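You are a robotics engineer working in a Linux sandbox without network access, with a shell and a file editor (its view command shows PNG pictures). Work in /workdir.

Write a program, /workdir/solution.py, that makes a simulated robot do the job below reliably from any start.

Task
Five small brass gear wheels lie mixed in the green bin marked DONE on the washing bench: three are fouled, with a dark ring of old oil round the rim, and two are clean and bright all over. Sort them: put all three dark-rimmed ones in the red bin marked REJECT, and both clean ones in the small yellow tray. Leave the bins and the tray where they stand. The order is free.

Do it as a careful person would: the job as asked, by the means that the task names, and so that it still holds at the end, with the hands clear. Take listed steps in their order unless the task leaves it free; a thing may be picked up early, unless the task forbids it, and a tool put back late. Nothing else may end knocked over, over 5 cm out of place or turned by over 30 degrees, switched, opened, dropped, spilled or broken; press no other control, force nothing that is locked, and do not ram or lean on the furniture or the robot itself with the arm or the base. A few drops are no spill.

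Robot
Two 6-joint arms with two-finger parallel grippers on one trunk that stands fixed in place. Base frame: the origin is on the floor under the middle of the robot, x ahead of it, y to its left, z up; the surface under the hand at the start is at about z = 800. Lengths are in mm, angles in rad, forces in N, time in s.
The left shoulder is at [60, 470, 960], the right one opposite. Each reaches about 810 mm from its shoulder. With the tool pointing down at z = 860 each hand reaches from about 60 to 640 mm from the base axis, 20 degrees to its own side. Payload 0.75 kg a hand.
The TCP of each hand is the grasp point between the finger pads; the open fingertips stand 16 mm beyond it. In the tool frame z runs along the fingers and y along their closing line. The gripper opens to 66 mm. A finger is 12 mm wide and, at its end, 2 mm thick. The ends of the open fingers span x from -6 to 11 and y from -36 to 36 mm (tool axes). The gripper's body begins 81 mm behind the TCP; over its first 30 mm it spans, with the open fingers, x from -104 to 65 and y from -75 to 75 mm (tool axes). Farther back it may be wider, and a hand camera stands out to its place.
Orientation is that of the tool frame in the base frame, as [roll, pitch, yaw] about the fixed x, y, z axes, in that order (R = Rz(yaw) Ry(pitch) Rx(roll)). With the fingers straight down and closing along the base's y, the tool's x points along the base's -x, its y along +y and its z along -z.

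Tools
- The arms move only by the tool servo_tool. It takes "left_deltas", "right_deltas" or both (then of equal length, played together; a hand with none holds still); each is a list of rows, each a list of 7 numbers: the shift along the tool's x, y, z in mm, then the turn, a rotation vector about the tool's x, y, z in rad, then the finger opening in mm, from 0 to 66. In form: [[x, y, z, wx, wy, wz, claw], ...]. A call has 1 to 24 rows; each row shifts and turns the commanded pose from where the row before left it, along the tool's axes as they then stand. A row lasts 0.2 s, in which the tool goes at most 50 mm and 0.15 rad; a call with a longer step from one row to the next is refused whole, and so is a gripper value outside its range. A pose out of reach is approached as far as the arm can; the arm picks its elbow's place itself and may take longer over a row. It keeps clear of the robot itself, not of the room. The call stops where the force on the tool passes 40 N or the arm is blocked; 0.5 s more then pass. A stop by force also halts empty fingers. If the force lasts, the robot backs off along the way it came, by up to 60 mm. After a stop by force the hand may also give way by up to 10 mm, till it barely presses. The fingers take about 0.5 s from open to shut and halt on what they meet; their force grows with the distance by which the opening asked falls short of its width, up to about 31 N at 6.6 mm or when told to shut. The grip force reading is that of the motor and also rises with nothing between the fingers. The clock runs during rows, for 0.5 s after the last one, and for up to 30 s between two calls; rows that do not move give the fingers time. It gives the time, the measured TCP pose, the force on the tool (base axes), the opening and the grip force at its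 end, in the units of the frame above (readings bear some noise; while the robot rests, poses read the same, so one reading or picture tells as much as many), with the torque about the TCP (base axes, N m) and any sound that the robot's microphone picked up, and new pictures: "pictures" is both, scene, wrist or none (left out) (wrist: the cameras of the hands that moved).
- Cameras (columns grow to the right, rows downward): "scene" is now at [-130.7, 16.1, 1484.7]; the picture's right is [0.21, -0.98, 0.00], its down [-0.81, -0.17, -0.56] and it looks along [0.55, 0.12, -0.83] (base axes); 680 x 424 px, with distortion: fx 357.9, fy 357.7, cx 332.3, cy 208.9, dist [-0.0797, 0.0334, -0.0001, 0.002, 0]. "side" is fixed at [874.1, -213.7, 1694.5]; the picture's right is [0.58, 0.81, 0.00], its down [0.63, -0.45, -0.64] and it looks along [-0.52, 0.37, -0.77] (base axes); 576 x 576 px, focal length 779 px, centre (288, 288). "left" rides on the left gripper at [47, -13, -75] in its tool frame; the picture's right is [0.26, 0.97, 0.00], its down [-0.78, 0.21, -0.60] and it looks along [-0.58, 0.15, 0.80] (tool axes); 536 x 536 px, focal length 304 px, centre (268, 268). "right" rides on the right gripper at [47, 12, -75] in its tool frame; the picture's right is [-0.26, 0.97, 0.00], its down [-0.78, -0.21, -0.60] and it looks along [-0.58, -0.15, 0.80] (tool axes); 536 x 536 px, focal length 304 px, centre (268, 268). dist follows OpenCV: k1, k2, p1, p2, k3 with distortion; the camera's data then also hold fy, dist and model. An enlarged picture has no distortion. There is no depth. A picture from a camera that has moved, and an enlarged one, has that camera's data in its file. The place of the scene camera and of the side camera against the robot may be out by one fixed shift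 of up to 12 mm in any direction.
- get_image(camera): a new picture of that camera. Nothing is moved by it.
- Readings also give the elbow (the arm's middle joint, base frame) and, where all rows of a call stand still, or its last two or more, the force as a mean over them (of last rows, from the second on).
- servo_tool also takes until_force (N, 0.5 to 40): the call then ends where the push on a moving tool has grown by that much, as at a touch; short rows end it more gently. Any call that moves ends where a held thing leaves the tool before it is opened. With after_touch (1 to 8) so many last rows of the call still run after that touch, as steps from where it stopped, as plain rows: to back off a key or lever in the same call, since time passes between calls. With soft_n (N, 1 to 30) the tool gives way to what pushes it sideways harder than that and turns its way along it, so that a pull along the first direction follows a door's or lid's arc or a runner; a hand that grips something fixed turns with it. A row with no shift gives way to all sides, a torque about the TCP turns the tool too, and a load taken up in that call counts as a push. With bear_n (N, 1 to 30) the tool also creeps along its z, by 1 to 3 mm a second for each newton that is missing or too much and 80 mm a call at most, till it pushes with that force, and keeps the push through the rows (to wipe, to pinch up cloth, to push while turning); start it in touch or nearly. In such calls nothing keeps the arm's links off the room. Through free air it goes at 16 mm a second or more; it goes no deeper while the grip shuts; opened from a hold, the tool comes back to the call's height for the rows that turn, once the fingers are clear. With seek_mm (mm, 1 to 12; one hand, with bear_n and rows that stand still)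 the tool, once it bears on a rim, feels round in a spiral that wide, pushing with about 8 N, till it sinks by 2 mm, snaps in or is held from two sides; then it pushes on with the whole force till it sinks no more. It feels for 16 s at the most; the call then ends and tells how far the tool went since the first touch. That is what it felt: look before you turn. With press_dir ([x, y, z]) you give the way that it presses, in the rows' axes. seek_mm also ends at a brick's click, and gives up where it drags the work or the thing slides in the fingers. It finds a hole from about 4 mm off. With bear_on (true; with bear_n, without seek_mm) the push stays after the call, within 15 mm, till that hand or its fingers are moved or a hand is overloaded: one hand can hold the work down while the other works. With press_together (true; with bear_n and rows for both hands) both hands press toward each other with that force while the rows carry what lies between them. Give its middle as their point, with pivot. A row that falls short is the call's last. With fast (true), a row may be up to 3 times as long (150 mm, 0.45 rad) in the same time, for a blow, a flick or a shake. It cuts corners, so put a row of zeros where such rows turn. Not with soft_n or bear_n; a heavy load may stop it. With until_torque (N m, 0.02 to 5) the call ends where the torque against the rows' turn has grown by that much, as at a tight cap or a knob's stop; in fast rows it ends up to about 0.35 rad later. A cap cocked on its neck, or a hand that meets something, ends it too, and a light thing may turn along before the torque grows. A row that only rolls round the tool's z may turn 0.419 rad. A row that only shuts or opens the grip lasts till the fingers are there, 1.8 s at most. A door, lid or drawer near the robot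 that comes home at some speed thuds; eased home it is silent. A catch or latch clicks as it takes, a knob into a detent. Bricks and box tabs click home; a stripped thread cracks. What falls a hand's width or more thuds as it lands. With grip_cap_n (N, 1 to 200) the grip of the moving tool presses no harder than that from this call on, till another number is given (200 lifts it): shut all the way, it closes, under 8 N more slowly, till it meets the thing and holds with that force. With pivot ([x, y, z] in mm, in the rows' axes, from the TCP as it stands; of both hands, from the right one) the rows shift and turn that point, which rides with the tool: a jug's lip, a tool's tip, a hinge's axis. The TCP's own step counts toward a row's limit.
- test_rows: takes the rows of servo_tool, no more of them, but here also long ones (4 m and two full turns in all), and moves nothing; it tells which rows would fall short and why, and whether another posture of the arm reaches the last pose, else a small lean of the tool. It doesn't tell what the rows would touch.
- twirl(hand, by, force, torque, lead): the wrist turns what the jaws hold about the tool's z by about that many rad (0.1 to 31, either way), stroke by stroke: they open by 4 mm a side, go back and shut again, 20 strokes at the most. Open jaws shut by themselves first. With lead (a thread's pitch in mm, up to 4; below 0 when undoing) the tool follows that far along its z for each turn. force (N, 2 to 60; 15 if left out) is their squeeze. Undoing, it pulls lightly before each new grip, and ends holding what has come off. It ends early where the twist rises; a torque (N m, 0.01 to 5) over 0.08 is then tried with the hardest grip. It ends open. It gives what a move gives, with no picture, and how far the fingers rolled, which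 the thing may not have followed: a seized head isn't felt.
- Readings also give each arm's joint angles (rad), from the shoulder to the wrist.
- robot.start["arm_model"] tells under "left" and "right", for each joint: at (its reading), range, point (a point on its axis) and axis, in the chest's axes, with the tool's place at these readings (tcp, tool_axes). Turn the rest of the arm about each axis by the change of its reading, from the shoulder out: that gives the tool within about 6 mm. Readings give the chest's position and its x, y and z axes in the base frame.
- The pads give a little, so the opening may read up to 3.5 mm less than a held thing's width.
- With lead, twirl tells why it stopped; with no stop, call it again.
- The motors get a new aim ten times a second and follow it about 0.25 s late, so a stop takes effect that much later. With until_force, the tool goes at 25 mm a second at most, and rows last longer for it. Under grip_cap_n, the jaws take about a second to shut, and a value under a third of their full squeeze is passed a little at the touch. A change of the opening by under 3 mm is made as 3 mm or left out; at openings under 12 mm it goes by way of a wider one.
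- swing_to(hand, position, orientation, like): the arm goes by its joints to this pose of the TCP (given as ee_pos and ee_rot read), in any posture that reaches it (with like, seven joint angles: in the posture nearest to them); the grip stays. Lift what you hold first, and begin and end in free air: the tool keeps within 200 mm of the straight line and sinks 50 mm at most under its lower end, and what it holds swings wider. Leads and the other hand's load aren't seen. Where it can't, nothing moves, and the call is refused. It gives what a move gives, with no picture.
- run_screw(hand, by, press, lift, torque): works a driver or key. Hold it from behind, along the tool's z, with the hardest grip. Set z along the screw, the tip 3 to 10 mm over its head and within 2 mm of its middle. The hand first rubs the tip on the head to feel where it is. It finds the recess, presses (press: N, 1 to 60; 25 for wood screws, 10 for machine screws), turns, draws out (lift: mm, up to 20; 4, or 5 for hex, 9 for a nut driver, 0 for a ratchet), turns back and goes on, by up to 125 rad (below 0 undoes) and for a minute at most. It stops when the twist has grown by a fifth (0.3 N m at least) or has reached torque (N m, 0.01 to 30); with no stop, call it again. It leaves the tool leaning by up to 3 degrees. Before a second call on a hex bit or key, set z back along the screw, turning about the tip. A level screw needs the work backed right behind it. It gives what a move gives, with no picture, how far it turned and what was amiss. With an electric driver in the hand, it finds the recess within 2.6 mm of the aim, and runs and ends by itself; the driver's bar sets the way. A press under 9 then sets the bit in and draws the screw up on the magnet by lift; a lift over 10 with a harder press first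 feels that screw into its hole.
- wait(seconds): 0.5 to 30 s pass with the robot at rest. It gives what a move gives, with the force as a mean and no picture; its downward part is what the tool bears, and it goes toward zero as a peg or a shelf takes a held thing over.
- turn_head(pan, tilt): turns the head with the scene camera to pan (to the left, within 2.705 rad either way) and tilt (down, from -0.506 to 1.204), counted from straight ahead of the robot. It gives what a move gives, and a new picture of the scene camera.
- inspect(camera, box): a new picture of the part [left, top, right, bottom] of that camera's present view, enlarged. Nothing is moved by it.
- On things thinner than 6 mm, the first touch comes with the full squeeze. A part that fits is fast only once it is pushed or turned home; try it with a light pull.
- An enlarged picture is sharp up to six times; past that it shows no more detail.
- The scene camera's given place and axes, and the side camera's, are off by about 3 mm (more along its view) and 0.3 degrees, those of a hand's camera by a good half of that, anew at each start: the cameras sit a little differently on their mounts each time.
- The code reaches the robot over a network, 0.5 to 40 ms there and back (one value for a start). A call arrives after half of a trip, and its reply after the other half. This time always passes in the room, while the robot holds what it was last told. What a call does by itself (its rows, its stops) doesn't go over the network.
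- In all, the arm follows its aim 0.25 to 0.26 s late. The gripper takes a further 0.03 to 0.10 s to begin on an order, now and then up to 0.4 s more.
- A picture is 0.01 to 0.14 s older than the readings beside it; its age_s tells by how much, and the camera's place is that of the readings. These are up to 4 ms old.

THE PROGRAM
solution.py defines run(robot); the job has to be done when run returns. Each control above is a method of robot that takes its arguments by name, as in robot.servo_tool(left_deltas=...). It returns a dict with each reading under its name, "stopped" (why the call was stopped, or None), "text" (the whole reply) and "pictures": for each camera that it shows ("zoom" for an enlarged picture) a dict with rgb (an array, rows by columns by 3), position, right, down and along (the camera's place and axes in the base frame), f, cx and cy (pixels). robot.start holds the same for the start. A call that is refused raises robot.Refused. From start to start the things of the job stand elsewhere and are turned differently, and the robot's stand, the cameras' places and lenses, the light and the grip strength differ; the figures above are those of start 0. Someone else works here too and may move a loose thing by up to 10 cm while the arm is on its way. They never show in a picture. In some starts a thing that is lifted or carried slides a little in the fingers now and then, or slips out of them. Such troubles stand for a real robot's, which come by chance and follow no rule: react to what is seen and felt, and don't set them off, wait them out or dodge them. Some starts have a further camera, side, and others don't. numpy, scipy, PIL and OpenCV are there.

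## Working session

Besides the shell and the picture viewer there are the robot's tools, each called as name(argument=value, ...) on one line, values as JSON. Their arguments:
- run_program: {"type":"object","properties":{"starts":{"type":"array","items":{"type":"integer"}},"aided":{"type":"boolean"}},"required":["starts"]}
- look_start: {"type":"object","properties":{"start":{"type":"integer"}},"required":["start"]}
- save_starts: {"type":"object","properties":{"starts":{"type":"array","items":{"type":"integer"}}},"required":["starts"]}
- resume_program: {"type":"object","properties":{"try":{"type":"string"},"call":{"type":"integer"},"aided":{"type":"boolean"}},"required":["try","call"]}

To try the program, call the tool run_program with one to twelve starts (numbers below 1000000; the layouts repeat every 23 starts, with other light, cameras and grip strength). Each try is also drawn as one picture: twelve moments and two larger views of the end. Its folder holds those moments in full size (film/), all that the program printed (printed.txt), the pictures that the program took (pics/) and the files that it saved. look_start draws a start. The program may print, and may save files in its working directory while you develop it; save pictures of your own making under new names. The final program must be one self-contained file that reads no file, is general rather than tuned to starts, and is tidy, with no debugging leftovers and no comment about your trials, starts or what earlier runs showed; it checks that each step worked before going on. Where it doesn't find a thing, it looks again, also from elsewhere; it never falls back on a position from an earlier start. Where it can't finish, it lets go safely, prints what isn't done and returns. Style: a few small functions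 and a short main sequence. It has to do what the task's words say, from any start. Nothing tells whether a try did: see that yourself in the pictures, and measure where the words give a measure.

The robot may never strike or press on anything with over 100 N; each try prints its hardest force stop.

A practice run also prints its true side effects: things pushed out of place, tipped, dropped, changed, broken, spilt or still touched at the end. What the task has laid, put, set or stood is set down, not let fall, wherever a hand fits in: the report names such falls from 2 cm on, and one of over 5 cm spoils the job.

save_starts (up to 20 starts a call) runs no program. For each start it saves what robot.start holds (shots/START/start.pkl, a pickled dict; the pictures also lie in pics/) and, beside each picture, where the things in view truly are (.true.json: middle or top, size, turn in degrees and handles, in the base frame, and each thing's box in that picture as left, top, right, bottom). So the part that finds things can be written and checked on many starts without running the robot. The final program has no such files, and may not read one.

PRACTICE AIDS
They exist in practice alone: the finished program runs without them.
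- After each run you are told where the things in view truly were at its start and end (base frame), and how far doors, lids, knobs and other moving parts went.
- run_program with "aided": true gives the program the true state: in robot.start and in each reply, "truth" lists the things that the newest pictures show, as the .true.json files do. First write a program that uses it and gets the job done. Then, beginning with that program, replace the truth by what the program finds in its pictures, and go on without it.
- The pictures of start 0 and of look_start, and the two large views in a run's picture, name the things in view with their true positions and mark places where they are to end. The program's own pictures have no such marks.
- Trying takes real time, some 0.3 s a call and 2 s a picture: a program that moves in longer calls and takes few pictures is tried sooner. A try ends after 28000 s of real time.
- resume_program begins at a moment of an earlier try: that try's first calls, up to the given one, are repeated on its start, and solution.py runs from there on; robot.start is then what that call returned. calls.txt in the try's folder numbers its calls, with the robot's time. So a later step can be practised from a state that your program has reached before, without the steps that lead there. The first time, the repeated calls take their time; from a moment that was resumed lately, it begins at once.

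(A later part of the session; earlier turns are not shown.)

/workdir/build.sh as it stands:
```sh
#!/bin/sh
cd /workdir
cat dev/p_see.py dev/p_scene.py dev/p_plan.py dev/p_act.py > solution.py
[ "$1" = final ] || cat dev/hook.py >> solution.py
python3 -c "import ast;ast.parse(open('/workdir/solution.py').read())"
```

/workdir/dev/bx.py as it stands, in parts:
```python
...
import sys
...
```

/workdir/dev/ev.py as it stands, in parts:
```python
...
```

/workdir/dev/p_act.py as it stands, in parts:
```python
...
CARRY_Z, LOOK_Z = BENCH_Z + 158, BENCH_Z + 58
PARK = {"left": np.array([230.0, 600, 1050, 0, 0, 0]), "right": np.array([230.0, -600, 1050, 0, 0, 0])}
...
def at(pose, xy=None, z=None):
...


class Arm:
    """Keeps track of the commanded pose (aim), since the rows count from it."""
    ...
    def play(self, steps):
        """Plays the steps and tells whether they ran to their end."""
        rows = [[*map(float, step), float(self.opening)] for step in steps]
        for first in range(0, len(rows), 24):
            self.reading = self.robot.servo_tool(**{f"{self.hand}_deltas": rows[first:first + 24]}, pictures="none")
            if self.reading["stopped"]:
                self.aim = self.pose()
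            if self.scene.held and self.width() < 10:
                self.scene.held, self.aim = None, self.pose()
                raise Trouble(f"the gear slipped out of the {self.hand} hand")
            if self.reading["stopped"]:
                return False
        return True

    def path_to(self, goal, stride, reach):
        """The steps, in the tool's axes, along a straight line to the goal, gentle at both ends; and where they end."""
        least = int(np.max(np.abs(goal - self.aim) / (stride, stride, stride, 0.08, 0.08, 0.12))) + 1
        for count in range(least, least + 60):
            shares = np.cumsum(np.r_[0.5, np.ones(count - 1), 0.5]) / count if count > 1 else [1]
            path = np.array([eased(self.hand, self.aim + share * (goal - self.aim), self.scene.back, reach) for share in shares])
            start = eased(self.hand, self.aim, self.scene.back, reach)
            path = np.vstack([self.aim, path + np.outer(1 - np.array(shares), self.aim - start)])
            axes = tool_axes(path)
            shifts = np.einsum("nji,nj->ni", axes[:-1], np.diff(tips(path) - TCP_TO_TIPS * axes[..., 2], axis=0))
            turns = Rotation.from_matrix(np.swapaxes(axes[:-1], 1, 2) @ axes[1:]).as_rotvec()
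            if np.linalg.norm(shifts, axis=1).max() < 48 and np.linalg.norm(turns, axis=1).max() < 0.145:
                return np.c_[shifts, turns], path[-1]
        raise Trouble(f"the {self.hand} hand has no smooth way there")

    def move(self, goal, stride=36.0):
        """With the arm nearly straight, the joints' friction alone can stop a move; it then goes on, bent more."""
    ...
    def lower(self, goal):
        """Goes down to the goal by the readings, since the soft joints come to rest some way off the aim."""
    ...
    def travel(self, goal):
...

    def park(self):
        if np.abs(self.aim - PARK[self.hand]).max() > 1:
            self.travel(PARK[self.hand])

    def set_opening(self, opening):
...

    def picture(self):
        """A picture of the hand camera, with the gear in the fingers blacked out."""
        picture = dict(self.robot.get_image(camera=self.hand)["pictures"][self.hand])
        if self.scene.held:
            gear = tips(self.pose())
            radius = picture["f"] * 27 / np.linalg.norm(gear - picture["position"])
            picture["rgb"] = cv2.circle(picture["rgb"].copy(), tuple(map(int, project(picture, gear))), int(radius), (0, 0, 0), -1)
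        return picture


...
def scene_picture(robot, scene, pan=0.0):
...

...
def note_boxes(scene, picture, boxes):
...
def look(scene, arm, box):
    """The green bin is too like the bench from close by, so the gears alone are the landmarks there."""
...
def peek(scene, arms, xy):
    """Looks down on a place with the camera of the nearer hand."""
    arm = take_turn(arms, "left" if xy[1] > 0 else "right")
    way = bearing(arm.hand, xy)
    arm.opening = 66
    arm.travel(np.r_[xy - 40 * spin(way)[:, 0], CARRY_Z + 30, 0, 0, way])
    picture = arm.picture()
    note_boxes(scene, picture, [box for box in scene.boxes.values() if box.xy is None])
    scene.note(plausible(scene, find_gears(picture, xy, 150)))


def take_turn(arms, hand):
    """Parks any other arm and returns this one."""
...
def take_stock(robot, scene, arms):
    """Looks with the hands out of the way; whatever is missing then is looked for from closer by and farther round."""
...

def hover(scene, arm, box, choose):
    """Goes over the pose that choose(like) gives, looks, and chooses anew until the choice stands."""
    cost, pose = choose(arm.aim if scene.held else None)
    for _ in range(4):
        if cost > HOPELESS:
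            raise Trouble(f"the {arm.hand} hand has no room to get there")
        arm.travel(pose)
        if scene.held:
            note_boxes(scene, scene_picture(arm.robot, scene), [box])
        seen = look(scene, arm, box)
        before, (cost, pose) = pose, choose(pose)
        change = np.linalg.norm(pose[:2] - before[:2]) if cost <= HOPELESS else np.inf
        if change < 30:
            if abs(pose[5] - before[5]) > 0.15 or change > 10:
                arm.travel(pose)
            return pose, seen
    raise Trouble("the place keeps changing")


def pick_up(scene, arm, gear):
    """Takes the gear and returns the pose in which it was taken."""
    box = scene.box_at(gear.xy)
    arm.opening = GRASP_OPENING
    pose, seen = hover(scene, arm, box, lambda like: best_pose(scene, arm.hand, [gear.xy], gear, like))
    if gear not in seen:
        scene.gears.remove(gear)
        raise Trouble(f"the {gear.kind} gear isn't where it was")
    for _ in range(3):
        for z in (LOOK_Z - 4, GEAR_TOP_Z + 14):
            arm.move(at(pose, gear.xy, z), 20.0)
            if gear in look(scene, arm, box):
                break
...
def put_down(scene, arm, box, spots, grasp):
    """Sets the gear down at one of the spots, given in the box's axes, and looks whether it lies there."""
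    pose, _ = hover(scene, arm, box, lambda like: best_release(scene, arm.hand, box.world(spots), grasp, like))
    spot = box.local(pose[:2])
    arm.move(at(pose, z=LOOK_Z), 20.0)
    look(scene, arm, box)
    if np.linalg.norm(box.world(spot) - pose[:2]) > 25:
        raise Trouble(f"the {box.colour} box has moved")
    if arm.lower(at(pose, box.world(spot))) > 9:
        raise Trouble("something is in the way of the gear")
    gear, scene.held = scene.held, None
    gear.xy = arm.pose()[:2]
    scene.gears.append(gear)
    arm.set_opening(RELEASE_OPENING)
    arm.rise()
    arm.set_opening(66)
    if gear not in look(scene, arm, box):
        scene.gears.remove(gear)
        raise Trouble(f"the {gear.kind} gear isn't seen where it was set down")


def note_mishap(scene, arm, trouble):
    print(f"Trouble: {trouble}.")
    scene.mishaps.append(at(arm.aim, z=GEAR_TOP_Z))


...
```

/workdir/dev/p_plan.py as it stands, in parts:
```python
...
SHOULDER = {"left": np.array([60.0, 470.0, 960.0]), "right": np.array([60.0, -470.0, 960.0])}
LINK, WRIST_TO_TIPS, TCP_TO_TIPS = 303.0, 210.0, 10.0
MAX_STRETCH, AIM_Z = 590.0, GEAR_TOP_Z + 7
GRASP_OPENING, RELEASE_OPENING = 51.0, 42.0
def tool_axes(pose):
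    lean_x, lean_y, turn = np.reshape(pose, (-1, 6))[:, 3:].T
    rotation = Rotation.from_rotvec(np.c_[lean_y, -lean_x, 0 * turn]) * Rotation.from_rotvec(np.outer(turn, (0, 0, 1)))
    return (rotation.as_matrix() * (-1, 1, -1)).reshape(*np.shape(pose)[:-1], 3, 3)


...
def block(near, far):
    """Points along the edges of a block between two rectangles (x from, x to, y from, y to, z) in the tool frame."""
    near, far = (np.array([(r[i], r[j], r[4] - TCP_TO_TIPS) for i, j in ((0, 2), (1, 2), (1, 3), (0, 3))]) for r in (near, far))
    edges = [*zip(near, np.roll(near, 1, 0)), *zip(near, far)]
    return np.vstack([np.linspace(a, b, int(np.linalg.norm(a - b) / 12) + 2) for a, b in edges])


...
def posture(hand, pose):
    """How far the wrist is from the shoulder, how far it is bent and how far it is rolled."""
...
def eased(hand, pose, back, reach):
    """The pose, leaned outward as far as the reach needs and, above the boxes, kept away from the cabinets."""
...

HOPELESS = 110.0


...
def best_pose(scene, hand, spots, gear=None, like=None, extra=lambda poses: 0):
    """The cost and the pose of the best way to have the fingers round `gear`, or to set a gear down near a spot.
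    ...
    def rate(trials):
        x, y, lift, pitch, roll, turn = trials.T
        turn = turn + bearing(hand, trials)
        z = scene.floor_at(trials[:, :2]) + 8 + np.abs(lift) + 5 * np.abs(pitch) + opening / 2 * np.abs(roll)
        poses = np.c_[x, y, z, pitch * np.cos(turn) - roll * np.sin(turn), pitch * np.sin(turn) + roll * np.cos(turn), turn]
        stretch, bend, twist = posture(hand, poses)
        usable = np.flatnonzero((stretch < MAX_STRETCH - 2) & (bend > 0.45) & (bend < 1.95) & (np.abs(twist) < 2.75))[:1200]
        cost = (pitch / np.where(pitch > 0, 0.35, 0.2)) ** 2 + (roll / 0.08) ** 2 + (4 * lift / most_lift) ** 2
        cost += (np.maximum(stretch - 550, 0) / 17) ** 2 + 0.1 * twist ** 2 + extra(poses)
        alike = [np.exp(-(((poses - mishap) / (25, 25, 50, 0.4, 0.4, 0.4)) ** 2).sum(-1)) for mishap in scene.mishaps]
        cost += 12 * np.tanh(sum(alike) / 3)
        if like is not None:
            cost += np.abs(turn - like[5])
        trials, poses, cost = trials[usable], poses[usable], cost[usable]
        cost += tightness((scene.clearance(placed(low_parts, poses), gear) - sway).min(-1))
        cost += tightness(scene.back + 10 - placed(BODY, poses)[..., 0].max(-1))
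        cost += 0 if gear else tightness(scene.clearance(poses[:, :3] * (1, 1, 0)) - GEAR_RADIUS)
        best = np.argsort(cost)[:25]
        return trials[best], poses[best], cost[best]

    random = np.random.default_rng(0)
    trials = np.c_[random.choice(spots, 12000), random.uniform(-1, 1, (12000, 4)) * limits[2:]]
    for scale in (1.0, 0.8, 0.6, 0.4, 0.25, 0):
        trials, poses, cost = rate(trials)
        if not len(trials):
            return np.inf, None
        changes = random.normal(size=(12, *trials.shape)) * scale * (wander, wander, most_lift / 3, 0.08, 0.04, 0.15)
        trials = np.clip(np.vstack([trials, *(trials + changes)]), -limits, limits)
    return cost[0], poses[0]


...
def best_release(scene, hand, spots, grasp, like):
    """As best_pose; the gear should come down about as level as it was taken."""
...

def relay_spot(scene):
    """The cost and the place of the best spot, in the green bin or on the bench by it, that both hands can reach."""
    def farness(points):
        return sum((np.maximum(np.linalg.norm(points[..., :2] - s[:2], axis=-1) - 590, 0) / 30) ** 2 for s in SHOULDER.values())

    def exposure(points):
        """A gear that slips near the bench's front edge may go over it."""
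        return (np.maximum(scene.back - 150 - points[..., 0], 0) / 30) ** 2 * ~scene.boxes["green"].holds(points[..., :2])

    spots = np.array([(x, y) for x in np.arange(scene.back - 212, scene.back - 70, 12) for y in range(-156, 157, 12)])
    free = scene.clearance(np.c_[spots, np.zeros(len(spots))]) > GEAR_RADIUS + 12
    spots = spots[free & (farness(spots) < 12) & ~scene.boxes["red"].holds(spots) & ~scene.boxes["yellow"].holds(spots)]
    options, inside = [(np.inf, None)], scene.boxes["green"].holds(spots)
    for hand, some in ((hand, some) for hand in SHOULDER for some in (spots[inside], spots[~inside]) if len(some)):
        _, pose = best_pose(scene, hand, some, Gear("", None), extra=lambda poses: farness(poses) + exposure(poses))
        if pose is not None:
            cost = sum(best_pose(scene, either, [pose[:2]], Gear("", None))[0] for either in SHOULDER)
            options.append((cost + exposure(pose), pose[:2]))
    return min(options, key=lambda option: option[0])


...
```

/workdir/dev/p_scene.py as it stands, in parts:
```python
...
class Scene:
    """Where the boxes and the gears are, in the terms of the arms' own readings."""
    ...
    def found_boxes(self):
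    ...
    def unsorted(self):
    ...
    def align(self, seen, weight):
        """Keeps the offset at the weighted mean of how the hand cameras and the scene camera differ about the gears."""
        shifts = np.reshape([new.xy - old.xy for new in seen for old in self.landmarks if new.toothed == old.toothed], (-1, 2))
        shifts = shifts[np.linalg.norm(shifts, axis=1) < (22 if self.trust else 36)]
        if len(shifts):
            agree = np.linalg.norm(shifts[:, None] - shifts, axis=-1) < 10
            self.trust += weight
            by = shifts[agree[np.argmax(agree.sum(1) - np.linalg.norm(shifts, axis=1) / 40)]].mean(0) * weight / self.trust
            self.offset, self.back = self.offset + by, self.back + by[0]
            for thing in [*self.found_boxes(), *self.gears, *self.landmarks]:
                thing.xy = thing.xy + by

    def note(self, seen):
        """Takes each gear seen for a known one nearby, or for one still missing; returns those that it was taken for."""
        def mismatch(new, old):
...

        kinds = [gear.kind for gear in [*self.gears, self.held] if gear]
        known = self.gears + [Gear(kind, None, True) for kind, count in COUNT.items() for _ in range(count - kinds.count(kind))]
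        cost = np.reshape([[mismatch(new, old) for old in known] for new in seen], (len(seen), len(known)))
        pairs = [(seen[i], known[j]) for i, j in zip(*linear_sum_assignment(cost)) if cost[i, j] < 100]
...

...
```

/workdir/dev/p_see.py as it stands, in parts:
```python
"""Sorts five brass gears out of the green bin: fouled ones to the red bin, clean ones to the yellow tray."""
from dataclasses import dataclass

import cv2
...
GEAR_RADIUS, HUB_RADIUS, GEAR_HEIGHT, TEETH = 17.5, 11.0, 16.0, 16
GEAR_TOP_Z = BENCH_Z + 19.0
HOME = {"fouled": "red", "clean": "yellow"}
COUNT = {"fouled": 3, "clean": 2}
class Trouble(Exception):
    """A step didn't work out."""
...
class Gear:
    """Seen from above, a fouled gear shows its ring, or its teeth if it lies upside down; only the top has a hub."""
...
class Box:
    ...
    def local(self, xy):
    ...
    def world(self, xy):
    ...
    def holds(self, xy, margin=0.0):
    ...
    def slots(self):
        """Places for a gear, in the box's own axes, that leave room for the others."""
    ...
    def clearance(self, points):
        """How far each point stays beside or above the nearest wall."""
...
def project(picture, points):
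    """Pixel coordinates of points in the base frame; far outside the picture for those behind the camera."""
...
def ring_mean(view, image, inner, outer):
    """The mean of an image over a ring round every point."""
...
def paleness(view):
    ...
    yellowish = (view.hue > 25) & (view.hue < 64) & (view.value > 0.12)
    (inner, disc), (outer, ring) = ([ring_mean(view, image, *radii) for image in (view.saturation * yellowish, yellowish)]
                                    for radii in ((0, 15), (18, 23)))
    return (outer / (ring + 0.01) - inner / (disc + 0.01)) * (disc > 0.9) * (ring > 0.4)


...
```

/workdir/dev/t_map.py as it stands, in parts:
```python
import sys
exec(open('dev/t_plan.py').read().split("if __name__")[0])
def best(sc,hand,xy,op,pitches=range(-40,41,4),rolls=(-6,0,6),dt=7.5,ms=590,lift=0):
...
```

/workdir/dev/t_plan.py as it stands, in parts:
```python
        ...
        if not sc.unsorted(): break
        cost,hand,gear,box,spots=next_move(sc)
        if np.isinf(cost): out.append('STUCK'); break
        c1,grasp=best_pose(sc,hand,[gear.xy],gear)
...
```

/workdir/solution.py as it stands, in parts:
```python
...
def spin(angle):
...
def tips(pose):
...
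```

```bash
cd /workdir; python3 - <<'E'
import re
p='dev/p_plan.py'; s=open(p).read()
old=s[s.index('def relay_spot'):]
new='''def relay_spot(scene, gear):
    """The cost and the place of the best spot for the gear, in the green bin or by it, that both hands can reach."""
    def farness(points):
        distances = np.array([np.linalg.norm(points[..., :2] - at[:2], axis=-1) for at in SHOULDER.values()])
        return ((np.maximum(distances - 590, 0) / 30) ** 2).sum(0)

    def exposure(points):
        """A gear that slips near the bench's front edge may go over it."""
        return (np.maximum(scene.back - 150 - points[..., 0], 0) / 30) ** 2 * ~green.holds(points[..., :2])

    green, red, yellow = scene.boxes.values()
    spots = np.array([(x, y) for x in np.arange(scene.back - 212, scene.back - 70, 12) for y in range(-156, 157, 12)])
    free = scene.clearance(np.c_[spots, np.zeros(len(spots))], gear) > GEAR_RADIUS + 12
    spots = spots[free & (farness(spots) < 12) & ~red.holds(spots) & ~yellow.holds(spots)]
    options = [(np.inf, None)]
    for hand, some in product(SHOULDER, filter(len, (spots[green.holds(spots)], spots[~green.holds(spots)]))):
        _, pose = best_pose(scene, hand, some, gear, extra=lambda poses: farness(poses) + exposure(poses))
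        if pose is not None:
            cost = sum(best_pose(scene, either, [pose[:2]], gear)[0] for either in SHOULDER)
            options.append((cost + exposure(pose), pose[:2]))
    return min(options, key=lambda option: option[0])


def next_move(scene):
    """The easiest move as (hand, gear, box, spots in the box's axes).

    A gear goes to its box or, where one hand can't do that well, to a spot from which the other hand takes it on.
    """
    gears, green = scene.unsorted(), scene.boxes["green"]
    homes = {gear.kind: scene.boxes[HOME[gear.kind]] for gear in gears}
    grasp = {(hand, gear): best_pose(scene, hand, [gear.xy], gear)[0] for hand, gear in product(SHOULDER, gears)}
    release = {(hand, kind): best_pose(scene, hand, homes[kind].world(homes[kind].slots()))[0]
               for hand, kind in product(SHOULDER, homes)}
    moves = [(cost + release[hand, gear.kind], hand, gear, homes[gear.kind], homes[gear.kind].slots())
             for (hand, gear), cost in grasp.items()]
    for gear in gears if min(move[0] for move in moves) > 15 else []:
        detour, spot = relay_spot(scene, gear)
        moves += [(grasp[hand, gear] + detour + 8 + release[other, gear.kind], hand, gear, green, green.local([spot]))
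                  for hand, other in permutations(SHOULDER) if spot is not None]
    return min(moves, key=lambda move: move[0])[1:]
'''
s=s.replace(old,new)
s=s.replace('''        alike = [np.exp(-(((poses - mishap) / (25, 25, 50, 0.4, 0.4, 0.4)) ** 2).sum(-1)) for mishap in scene.mishaps]
        cost += 12 * np.tanh(sum(alike) / 3)
''','''        unlike = [(((poses - mishap) / (25, 25, 50, 0.4, 0.4, 0.4)) ** 2).sum(-1) for mishap in scene.mishaps]
        cost += 12 * np.tanh(sum(np.exp(-distance) for distance in unlike) / 3)
''')
s=s.replace('''        poses = np.c_[x, y, z, pitch * np.cos(turn) - roll * np.sin(turn), pitch * np.sin(turn) + roll * np.cos(turn), turn]
        stretch, bend, twist = posture(hand, poses)
        usable = np.flatnonzero((stretch < MAX_STRETCH - 2) & (bend > 0.45) & (bend < 1.95) & (np.abs(twist) < 2.75))[:1200]
''','''        lean = (pitch + 1j * roll) * np.exp(1j * turn)
        poses = np.c_[x, y, z, lean.real, lean.imag, turn]
        stretch, bend, twist = posture(hand, poses)
        reached = (stretch < MAX_STRETCH - 2) & (bend > 0.45) & (bend < 1.95) & (np.abs(twist) < 2.75)
        usable = np.flatnonzero(reached)[:1200]
''')
s=s.replace('''        changes = random.normal(size=(12, *trials.shape)) * scale * (wander, wander, most_lift / 3, 0.08, 0.04, 0.15)
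''','''        changes = random.normal(size=(12, *trials.shape)) * scale * (wander, wander, most_lift / 3, 0.08, 0.04, 0.15)
''')
s=s.replace('''    rotation = Rotation.from_rotvec(np.c_[lean_y, -lean_x, 0 * turn]) * Rotation.from_rotvec(np.outer(turn, (0, 0, 1)))
    return (rotation.as_matrix() * (-1, 1, -1)).reshape(*np.shape(pose)[:-1], 3, 3)
''','''    leaned, turned = map(Rotation.from_rotvec, (np.c_[lean_y, -lean_x, 0 * turn], np.outer(turn, (0, 0, 1))))
    return ((leaned * turned).as_matrix() * (-1, 1, -1)).reshape(*np.shape(pose)[:-1], 3, 3)
''')
s=s.replace('''    near, far = (np.array([(r[i], r[j], r[4] - TCP_TO_TIPS) for i, j in ((0, 2), (1, 2), (1, 3), (0, 3))]) for r in (near, far))
''','''    near, far = (np.array(rectangle)[[(0, 2, 4), (1, 2, 4), (1, 3, 4), (0, 3, 4)]] - (0, 0, TCP_TO_TIPS)
                 for rectangle in (near, far))
''')
s=s.replace('''np.array(rectangle)[[(0, 2, 4), (1, 2, 4), (1, 3, 4), (0, 3, 4)]]''','''np.take(rectangle, [(0, 2, 4), (1, 2, 4), (1, 3, 4), (0, 3, 4)])''')
s=s.replace('HOPELESS = 110.0\n','TOO_TIGHT, HOPELESS = 110.0, 300.0  # costs: about 2 and 10 mm less room than the hand needs\n')
open(p,'w').write(s)

p='dev/p_see.py'; s=open(p).read()
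s=s.replace('from dataclasses import dataclass\n','from contextlib import suppress\nfrom dataclasses import dataclass\nfrom itertools import permutations, product\n')
s=s.replace('''    (inner, disc), (outer, ring) = ([ring_mean(view, image, *radii) for image in (view.saturation * yellowish, yellowish)]
                                    for radii in ((0, 15), (18, 23)))
''','''    inner, disc = (ring_mean(view, image, 0, 15) for image in (view.saturation * yellowish, yellowish))
    outer, ring = (ring_mean(view, image, 18, 23) for image in (view.saturation * yellowish, yellowish))
''')
open(p,'w').write(s)

p='dev/p_scene.py'; s=open(p).read()
s=s.replace('''        """Keeps the offset at the weighted mean of how the hand cameras and the scene camera differ about the gears."""
        shifts = np.reshape([new.xy - old.xy for new in seen for old in self.landmarks if new.toothed == old.toothed], (-1, 2))
''','''        """Keeps the offset at the weighted mean of how the hand cameras and the scene camera differ on the gears."""
        pairs = product(seen, self.landmarks)
        shifts = np.reshape([new.xy - old.xy for new, old in pairs if new.toothed == old.toothed], (-1, 2))
''')
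s=s.replace('''            self.trust += weight
            by = shifts[agree[np.argmax(agree.sum(1) - np.linalg.norm(shifts, axis=1) / 40)]].mean(0) * weight / self.trust
''','''            common = agree[np.argmax(agree.sum(1) - np.linalg.norm(shifts, axis=1) / 40)]
            self.trust += weight
            by = shifts[common].mean(0) * weight / self.trust
''')
s=s.replace('''        """Takes each gear seen for a known one nearby, or for one still missing; returns those that it was taken for."""''','''        """Takes each gear seen for a known one nearby, or for one still missing, and returns these."""''')
s=s.replace('''        known = self.gears + [Gear(kind, None, True) for kind, count in COUNT.items() for _ in range(count - kinds.count(kind))]
''','''        missing = [Gear(kind, None, True) for kind in COUNT for _ in range(COUNT[kind] - kinds.count(kind))]
        known = self.gears + missing
''')
open(p,'w').write(s)

p='dev/p_act.py'; s=open(p).read()
s=s.replace('''            self.reading = self.robot.servo_tool(**{f"{self.hand}_deltas": rows[first:first + 24]}, pictures="none")
            if self.reading["stopped"]:
''','''            try:
                self.reading = self.robot.servo_tool(**{f"{self.hand}_deltas": rows[first:first + 24]}, pictures="none")
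            except self.robot.Refused as refusal:
                self.aim = self.pose()
                raise Trouble(f"a move of the {self.hand} hand was refused") from refusal
            if self.reading["stopped"]:
''')
s=s.replace('''        """The steps, in the tool's axes, along a straight line to the goal, gentle at both ends; and where they end."""
''','''        """The steps, in the tool's axes, along a line to the goal, gentle at both ends; and where they end."""
''')
s=s.replace('''            shares = np.cumsum(np.r_[0.5, np.ones(count - 1), 0.5]) / count if count > 1 else [1]
            path = np.array([eased(self.hand, self.aim + share * (goal - self.aim), self.scene.back, reach) for share in shares])
            start = eased(self.hand, self.aim, self.scene.back, reach)
            path = np.vstack([self.aim, path + np.outer(1 - np.array(shares), self.aim - start)])
''','''            shares = np.r_[0, (np.arange(count) + 0.5) / count, 1] if count > 1 else np.array([0, 1])
            line = self.aim + np.outer(shares, goal - self.aim)
            path = np.array([eased(self.hand, pose, self.scene.back, reach) for pose in line])
            path += np.outer(1 - shares, self.aim - path[0])
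''')
s=s.replace('''            picture["rgb"] = cv2.circle(picture["rgb"].copy(), tuple(map(int, project(picture, gear))), int(radius), (0, 0, 0), -1)
''','''            centre = tuple(map(int, project(picture, gear)))
            picture["rgb"] = cv2.circle(picture["rgb"].copy(), centre, int(radius), (0, 0, 0), -1)
''')
old=s[s.index('def hover'):s.index('def pick_up')]
s=s.replace(old,'''def hover(scene, arm, box, choose, limit):
    """Goes over the pose that choose(like) gives, looks, and chooses anew until the choice stands."""
    cost, pose = choose(arm.aim if scene.held else None)
    limit = np.clip(cost + 30, TOO_TIGHT, limit)
    for _ in range(4):
        if cost > limit:
            raise Trouble(f"the {arm.hand} hand has no room to get there")
        arm.travel(pose)
        if scene.held:
            note_boxes(scene, scene_picture(arm.robot, scene), [box])
        seen = look(scene, arm, box)
        before, (cost, pose) = pose, choose(pose)
        change = np.linalg.norm(pose[:2] - before[:2]) if cost <= limit else np.inf
        if change < 30:
            if abs(pose[5] - before[5]) > 0.15 or change > 10:
                arm.travel(pose)
            return pose, seen
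    raise Trouble("the place keeps changing")


''')
s=s.replace("lambda like: best_pose(scene, arm.hand, [gear.xy], gear, like))","lambda like: best_pose(scene, arm.hand, [gear.xy], gear, like), HOPELESS)")
s=s.replace("    pose, _ = hover(scene, arm, box, lambda like: best_release(scene, arm.hand, box.world(spots), grasp, like))\n","    pose, _ = hover(scene, arm, box, lambda like: best_release(scene, arm.hand, box.world(spots), grasp, like),\n                    TOO_TIGHT)\n")
old=s[s.index('def note_mishap'):]
s=s.replace(old,'''def put_back(scene, arm, grasp):
    """Lets the gear go where it was taken or, if the way there is blocked, as far down as the hand gets."""
    with suppress(Trouble):
        arm.travel(grasp)
    with suppress(Trouble):
        arm.lower(at(arm.aim, z=grasp[2]))
    scene.held = None
    arm.set_opening(RELEASE_OPENING)


def note_mishap(scene, arm, trouble):
    print(f"Trouble: {trouble}.")
    scene.mishaps.append(at(arm.aim, z=GEAR_TOP_Z))


def carry(scene, arm, gear, box, spots):
    """Takes a gear to the box; where it can't be set down there, it goes back into the green bin."""
    grasp, green = pick_up(scene, arm, gear), scene.boxes["green"]
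    for box, spots in [(box, spots)] * 2 + [(green, green.slots())] * 3:
        try:
            return put_down(scene, arm, box, spots, grasp)
        except Trouble as trouble:
            if not scene.held:
                raise
            note_mishap(scene, arm, trouble)
    put_back(scene, arm, grasp)
    raise Trouble("the gear went back to where it was")


# ---------------------------------------------------------------- the job

def sort_known_gears(scene, arms):
    """Moves gear after gear until they are all in their boxes or a step goes wrong."""
    for _ in range(10):
        if not scene.unsorted():
            return
        hand, gear, box, spots = next_move(scene)
        try:
            carry(scene, take_turn(arms, hand), gear, box, spots)
        except Trouble as trouble:
            return note_mishap(scene, arms[hand], trouble)


def report(scene):
    for colour, box in scene.boxes.items():
        if box.xy is None:
            print(f"Not done: the {colour} box wasn't found.")
    for kind, count in COUNT.items():
        done = sum(gear.kind == kind and gear not in scene.unsorted() for gear in scene.gears)
        print(f"{'Done' if done == count else 'Not done'}: {done} of {count} {kind} gears are in the {HOME[kind]} box.")


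def run(robot):
    scene = Scene()
    arms = {hand: Arm(robot, hand, scene) for hand in SHOULDER}
    for _ in range(16):
        try:
            take_stock(robot, scene, arms)
            if len(scene.found_boxes()) < len(scene.boxes) or not scene.unsorted():
                break
            sort_known_gears(scene, arms)
        except Trouble as trouble:
            print(f"Trouble: {trouble}.")
    for arm in arms.values():
        with suppress(Trouble):
            arm.park()
    report(scene)
''')
open(p,'w').write(s)
p='dev/t_plan.py'; s=open(p).read()
s=s.replace("cost,hand,gear,box,spots=next_move(sc)\n        if np.isinf(cost): out.append('STUCK'); break","hand,gear,box,spots=next_move(sc)")
open(p,'w').write(s)
E
cat >> dev/hook.py <<'E'
_next_move = next_move
def next_move(scene):
    m = _next_move(scene)
    print(len(_LOG), m[0], m[1].kind, m[1].xy.round(), '->', m[2].colour, m[2].world(m[3][0]).round() if len(m[3]) == 1 else '')
    return m
E
./build.sh final; awk 'length>120{print FILENAME": "FNR": "length}' solution.py; ./build.sh; time python3 dev/t_plan.py s 18 13 2 7
```

```text
18 rcY 1+2 | rcY 2+8 | lfR 29+3 | rfG 1+2 | lfR 20+2 | rfG 4+2 | lfR 20+2 41s
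13 rcY 1+2 | lfR 10+1 | rcY 4+8 | rfG 1+1 | lfR 9+2 | rfG 9+2 | lfR 9+2 32s
2 lfR 1+0 | lfR 0+1 | lfR 1+1 | lcB 0+6 | rcY 0+20 | lcB 2+3 | rcY 0+34 46s
7 rcY 1+2 | rcY 1+8 | rfR 0+11 | rfR 0+14 | rfR 1+18 20s
real	2m20.003s
user	2m31.059s
sys	0m4.221s
```

```bash
cd /workdir; python3 - <<'E'
p='dev/p_act.py'; s=open(p).read()
old=s[s.index('def sort_known_gears'):s.index('def report')]
s=s.replace(old,'''def try_move(scene, arms):
    """Makes the easiest move and tells whether it worked."""
    hand, gear, box, spots = next_move(scene)
    try:
        carry(scene, take_turn(arms, hand), gear, box, spots)
    except Trouble as trouble:
        note_mishap(scene, arms[hand], trouble)
        return False
    return True


''')
old=s[s.index('def run(robot)'):]
s=s.replace(old,'''def run(robot):
    scene = Scene()
    arms = {hand: Arm(robot, hand, scene) for hand in SHOULDER}
    on_track = False
    for _ in range(MOST_MOVES):
        if not on_track or not scene.unsorted():
            take_stock(robot, scene, arms)
        if len(scene.found_boxes()) < len(scene.boxes) or not scene.unsorted():
            break
        on_track = try_move(scene, arms)
    take_turn(arms, None)
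    report(scene)
''')
s=s.replace('''# ---------------------------------------------------------------- the job

''','''# ---------------------------------------------------------------- the job

MOST_MOVES = 32


''')
s=s.replace('''        if np.abs(self.aim - PARK[self.hand]).max() > 1:
            self.travel(PARK[self.hand])
''','''        """Takes the hand out to its side, with further tries if it is stopped on the way."""
        for _ in range(3):
            if np.abs(self.aim - PARK[self.hand]).max() > 1:
                with suppress(Trouble):
                    self.travel(PARK[self.hand])
''')
s=s.replace('''    arm.travel(np.r_[xy - 40 * spin(way)[:, 0], CARRY_Z + 30, 0, 0, way])
''','''    with suppress(Trouble):
        arm.travel(np.r_[xy - 40 * spin(way)[:, 0], CARRY_Z + 30, 0, 0, way])
''')
open(p,'w').write(s)
E
sed -i "s/sort_known_gears/try_move/g" dev/ev.py dev/bx.py
cat > dev/drop.py <<'E'

# ---- practice experiment: let gears fall from the carrying height to see how they come to lie
_put_down = put_down
_DROPS = []
def put_down(scene, arm, box, spots, grasp):
    if len(_DROPS) < 4 and _DROPS.count(id(scene.held)) < 2 and (not _DROPS or _DROPS[-1] != id(scene.held) or len(_DROPS) % 2):
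        rng = np.random.default_rng(int(abs(grasp[0] * 1000)))
        green = scene.boxes['green']
        goal = box.world(spots).mean(0)
        line = np.linspace(grasp[:2], goal, 200)
        if len(_DROPS) % 2 == 0 and green.holds(grasp[:2]) and not green.holds(goal):
            xy = line[np.flatnonzero(green.holds(line, rng.uniform(5, 14)))[-1]] if green.holds(line, 14).any() else line[0]
        else:
            xy = line[rng.integers(200)]
        _DROPS.append(id(scene.held))
        _, pose = best_release(scene, arm.hand, box.world(spots), grasp, grasp)
        pose = grasp if pose is None else (grasp + pose) / 2
        arm.travel(at(pose, xy))
        arm.move(np.r_[arm.aim[:2] + xy - tips(arm.pose())[:2], arm.aim[2:]])
        print('   DROP at', tips(arm.pose()).round(), len(_LOG))
        arm.opening = 44
        arm.move(arm.aim + np.r_[8 * (goal - xy) / (np.linalg.norm(goal - xy) + 1), 0, 0, 0, 0])
        arm.set_opening(6)
    return _put_down(scene, arm, box, spots, grasp)
E
./build.sh; cat dev/drop.py >> solution.py; python3 -c "import solution"
```

```text
(no output)
```

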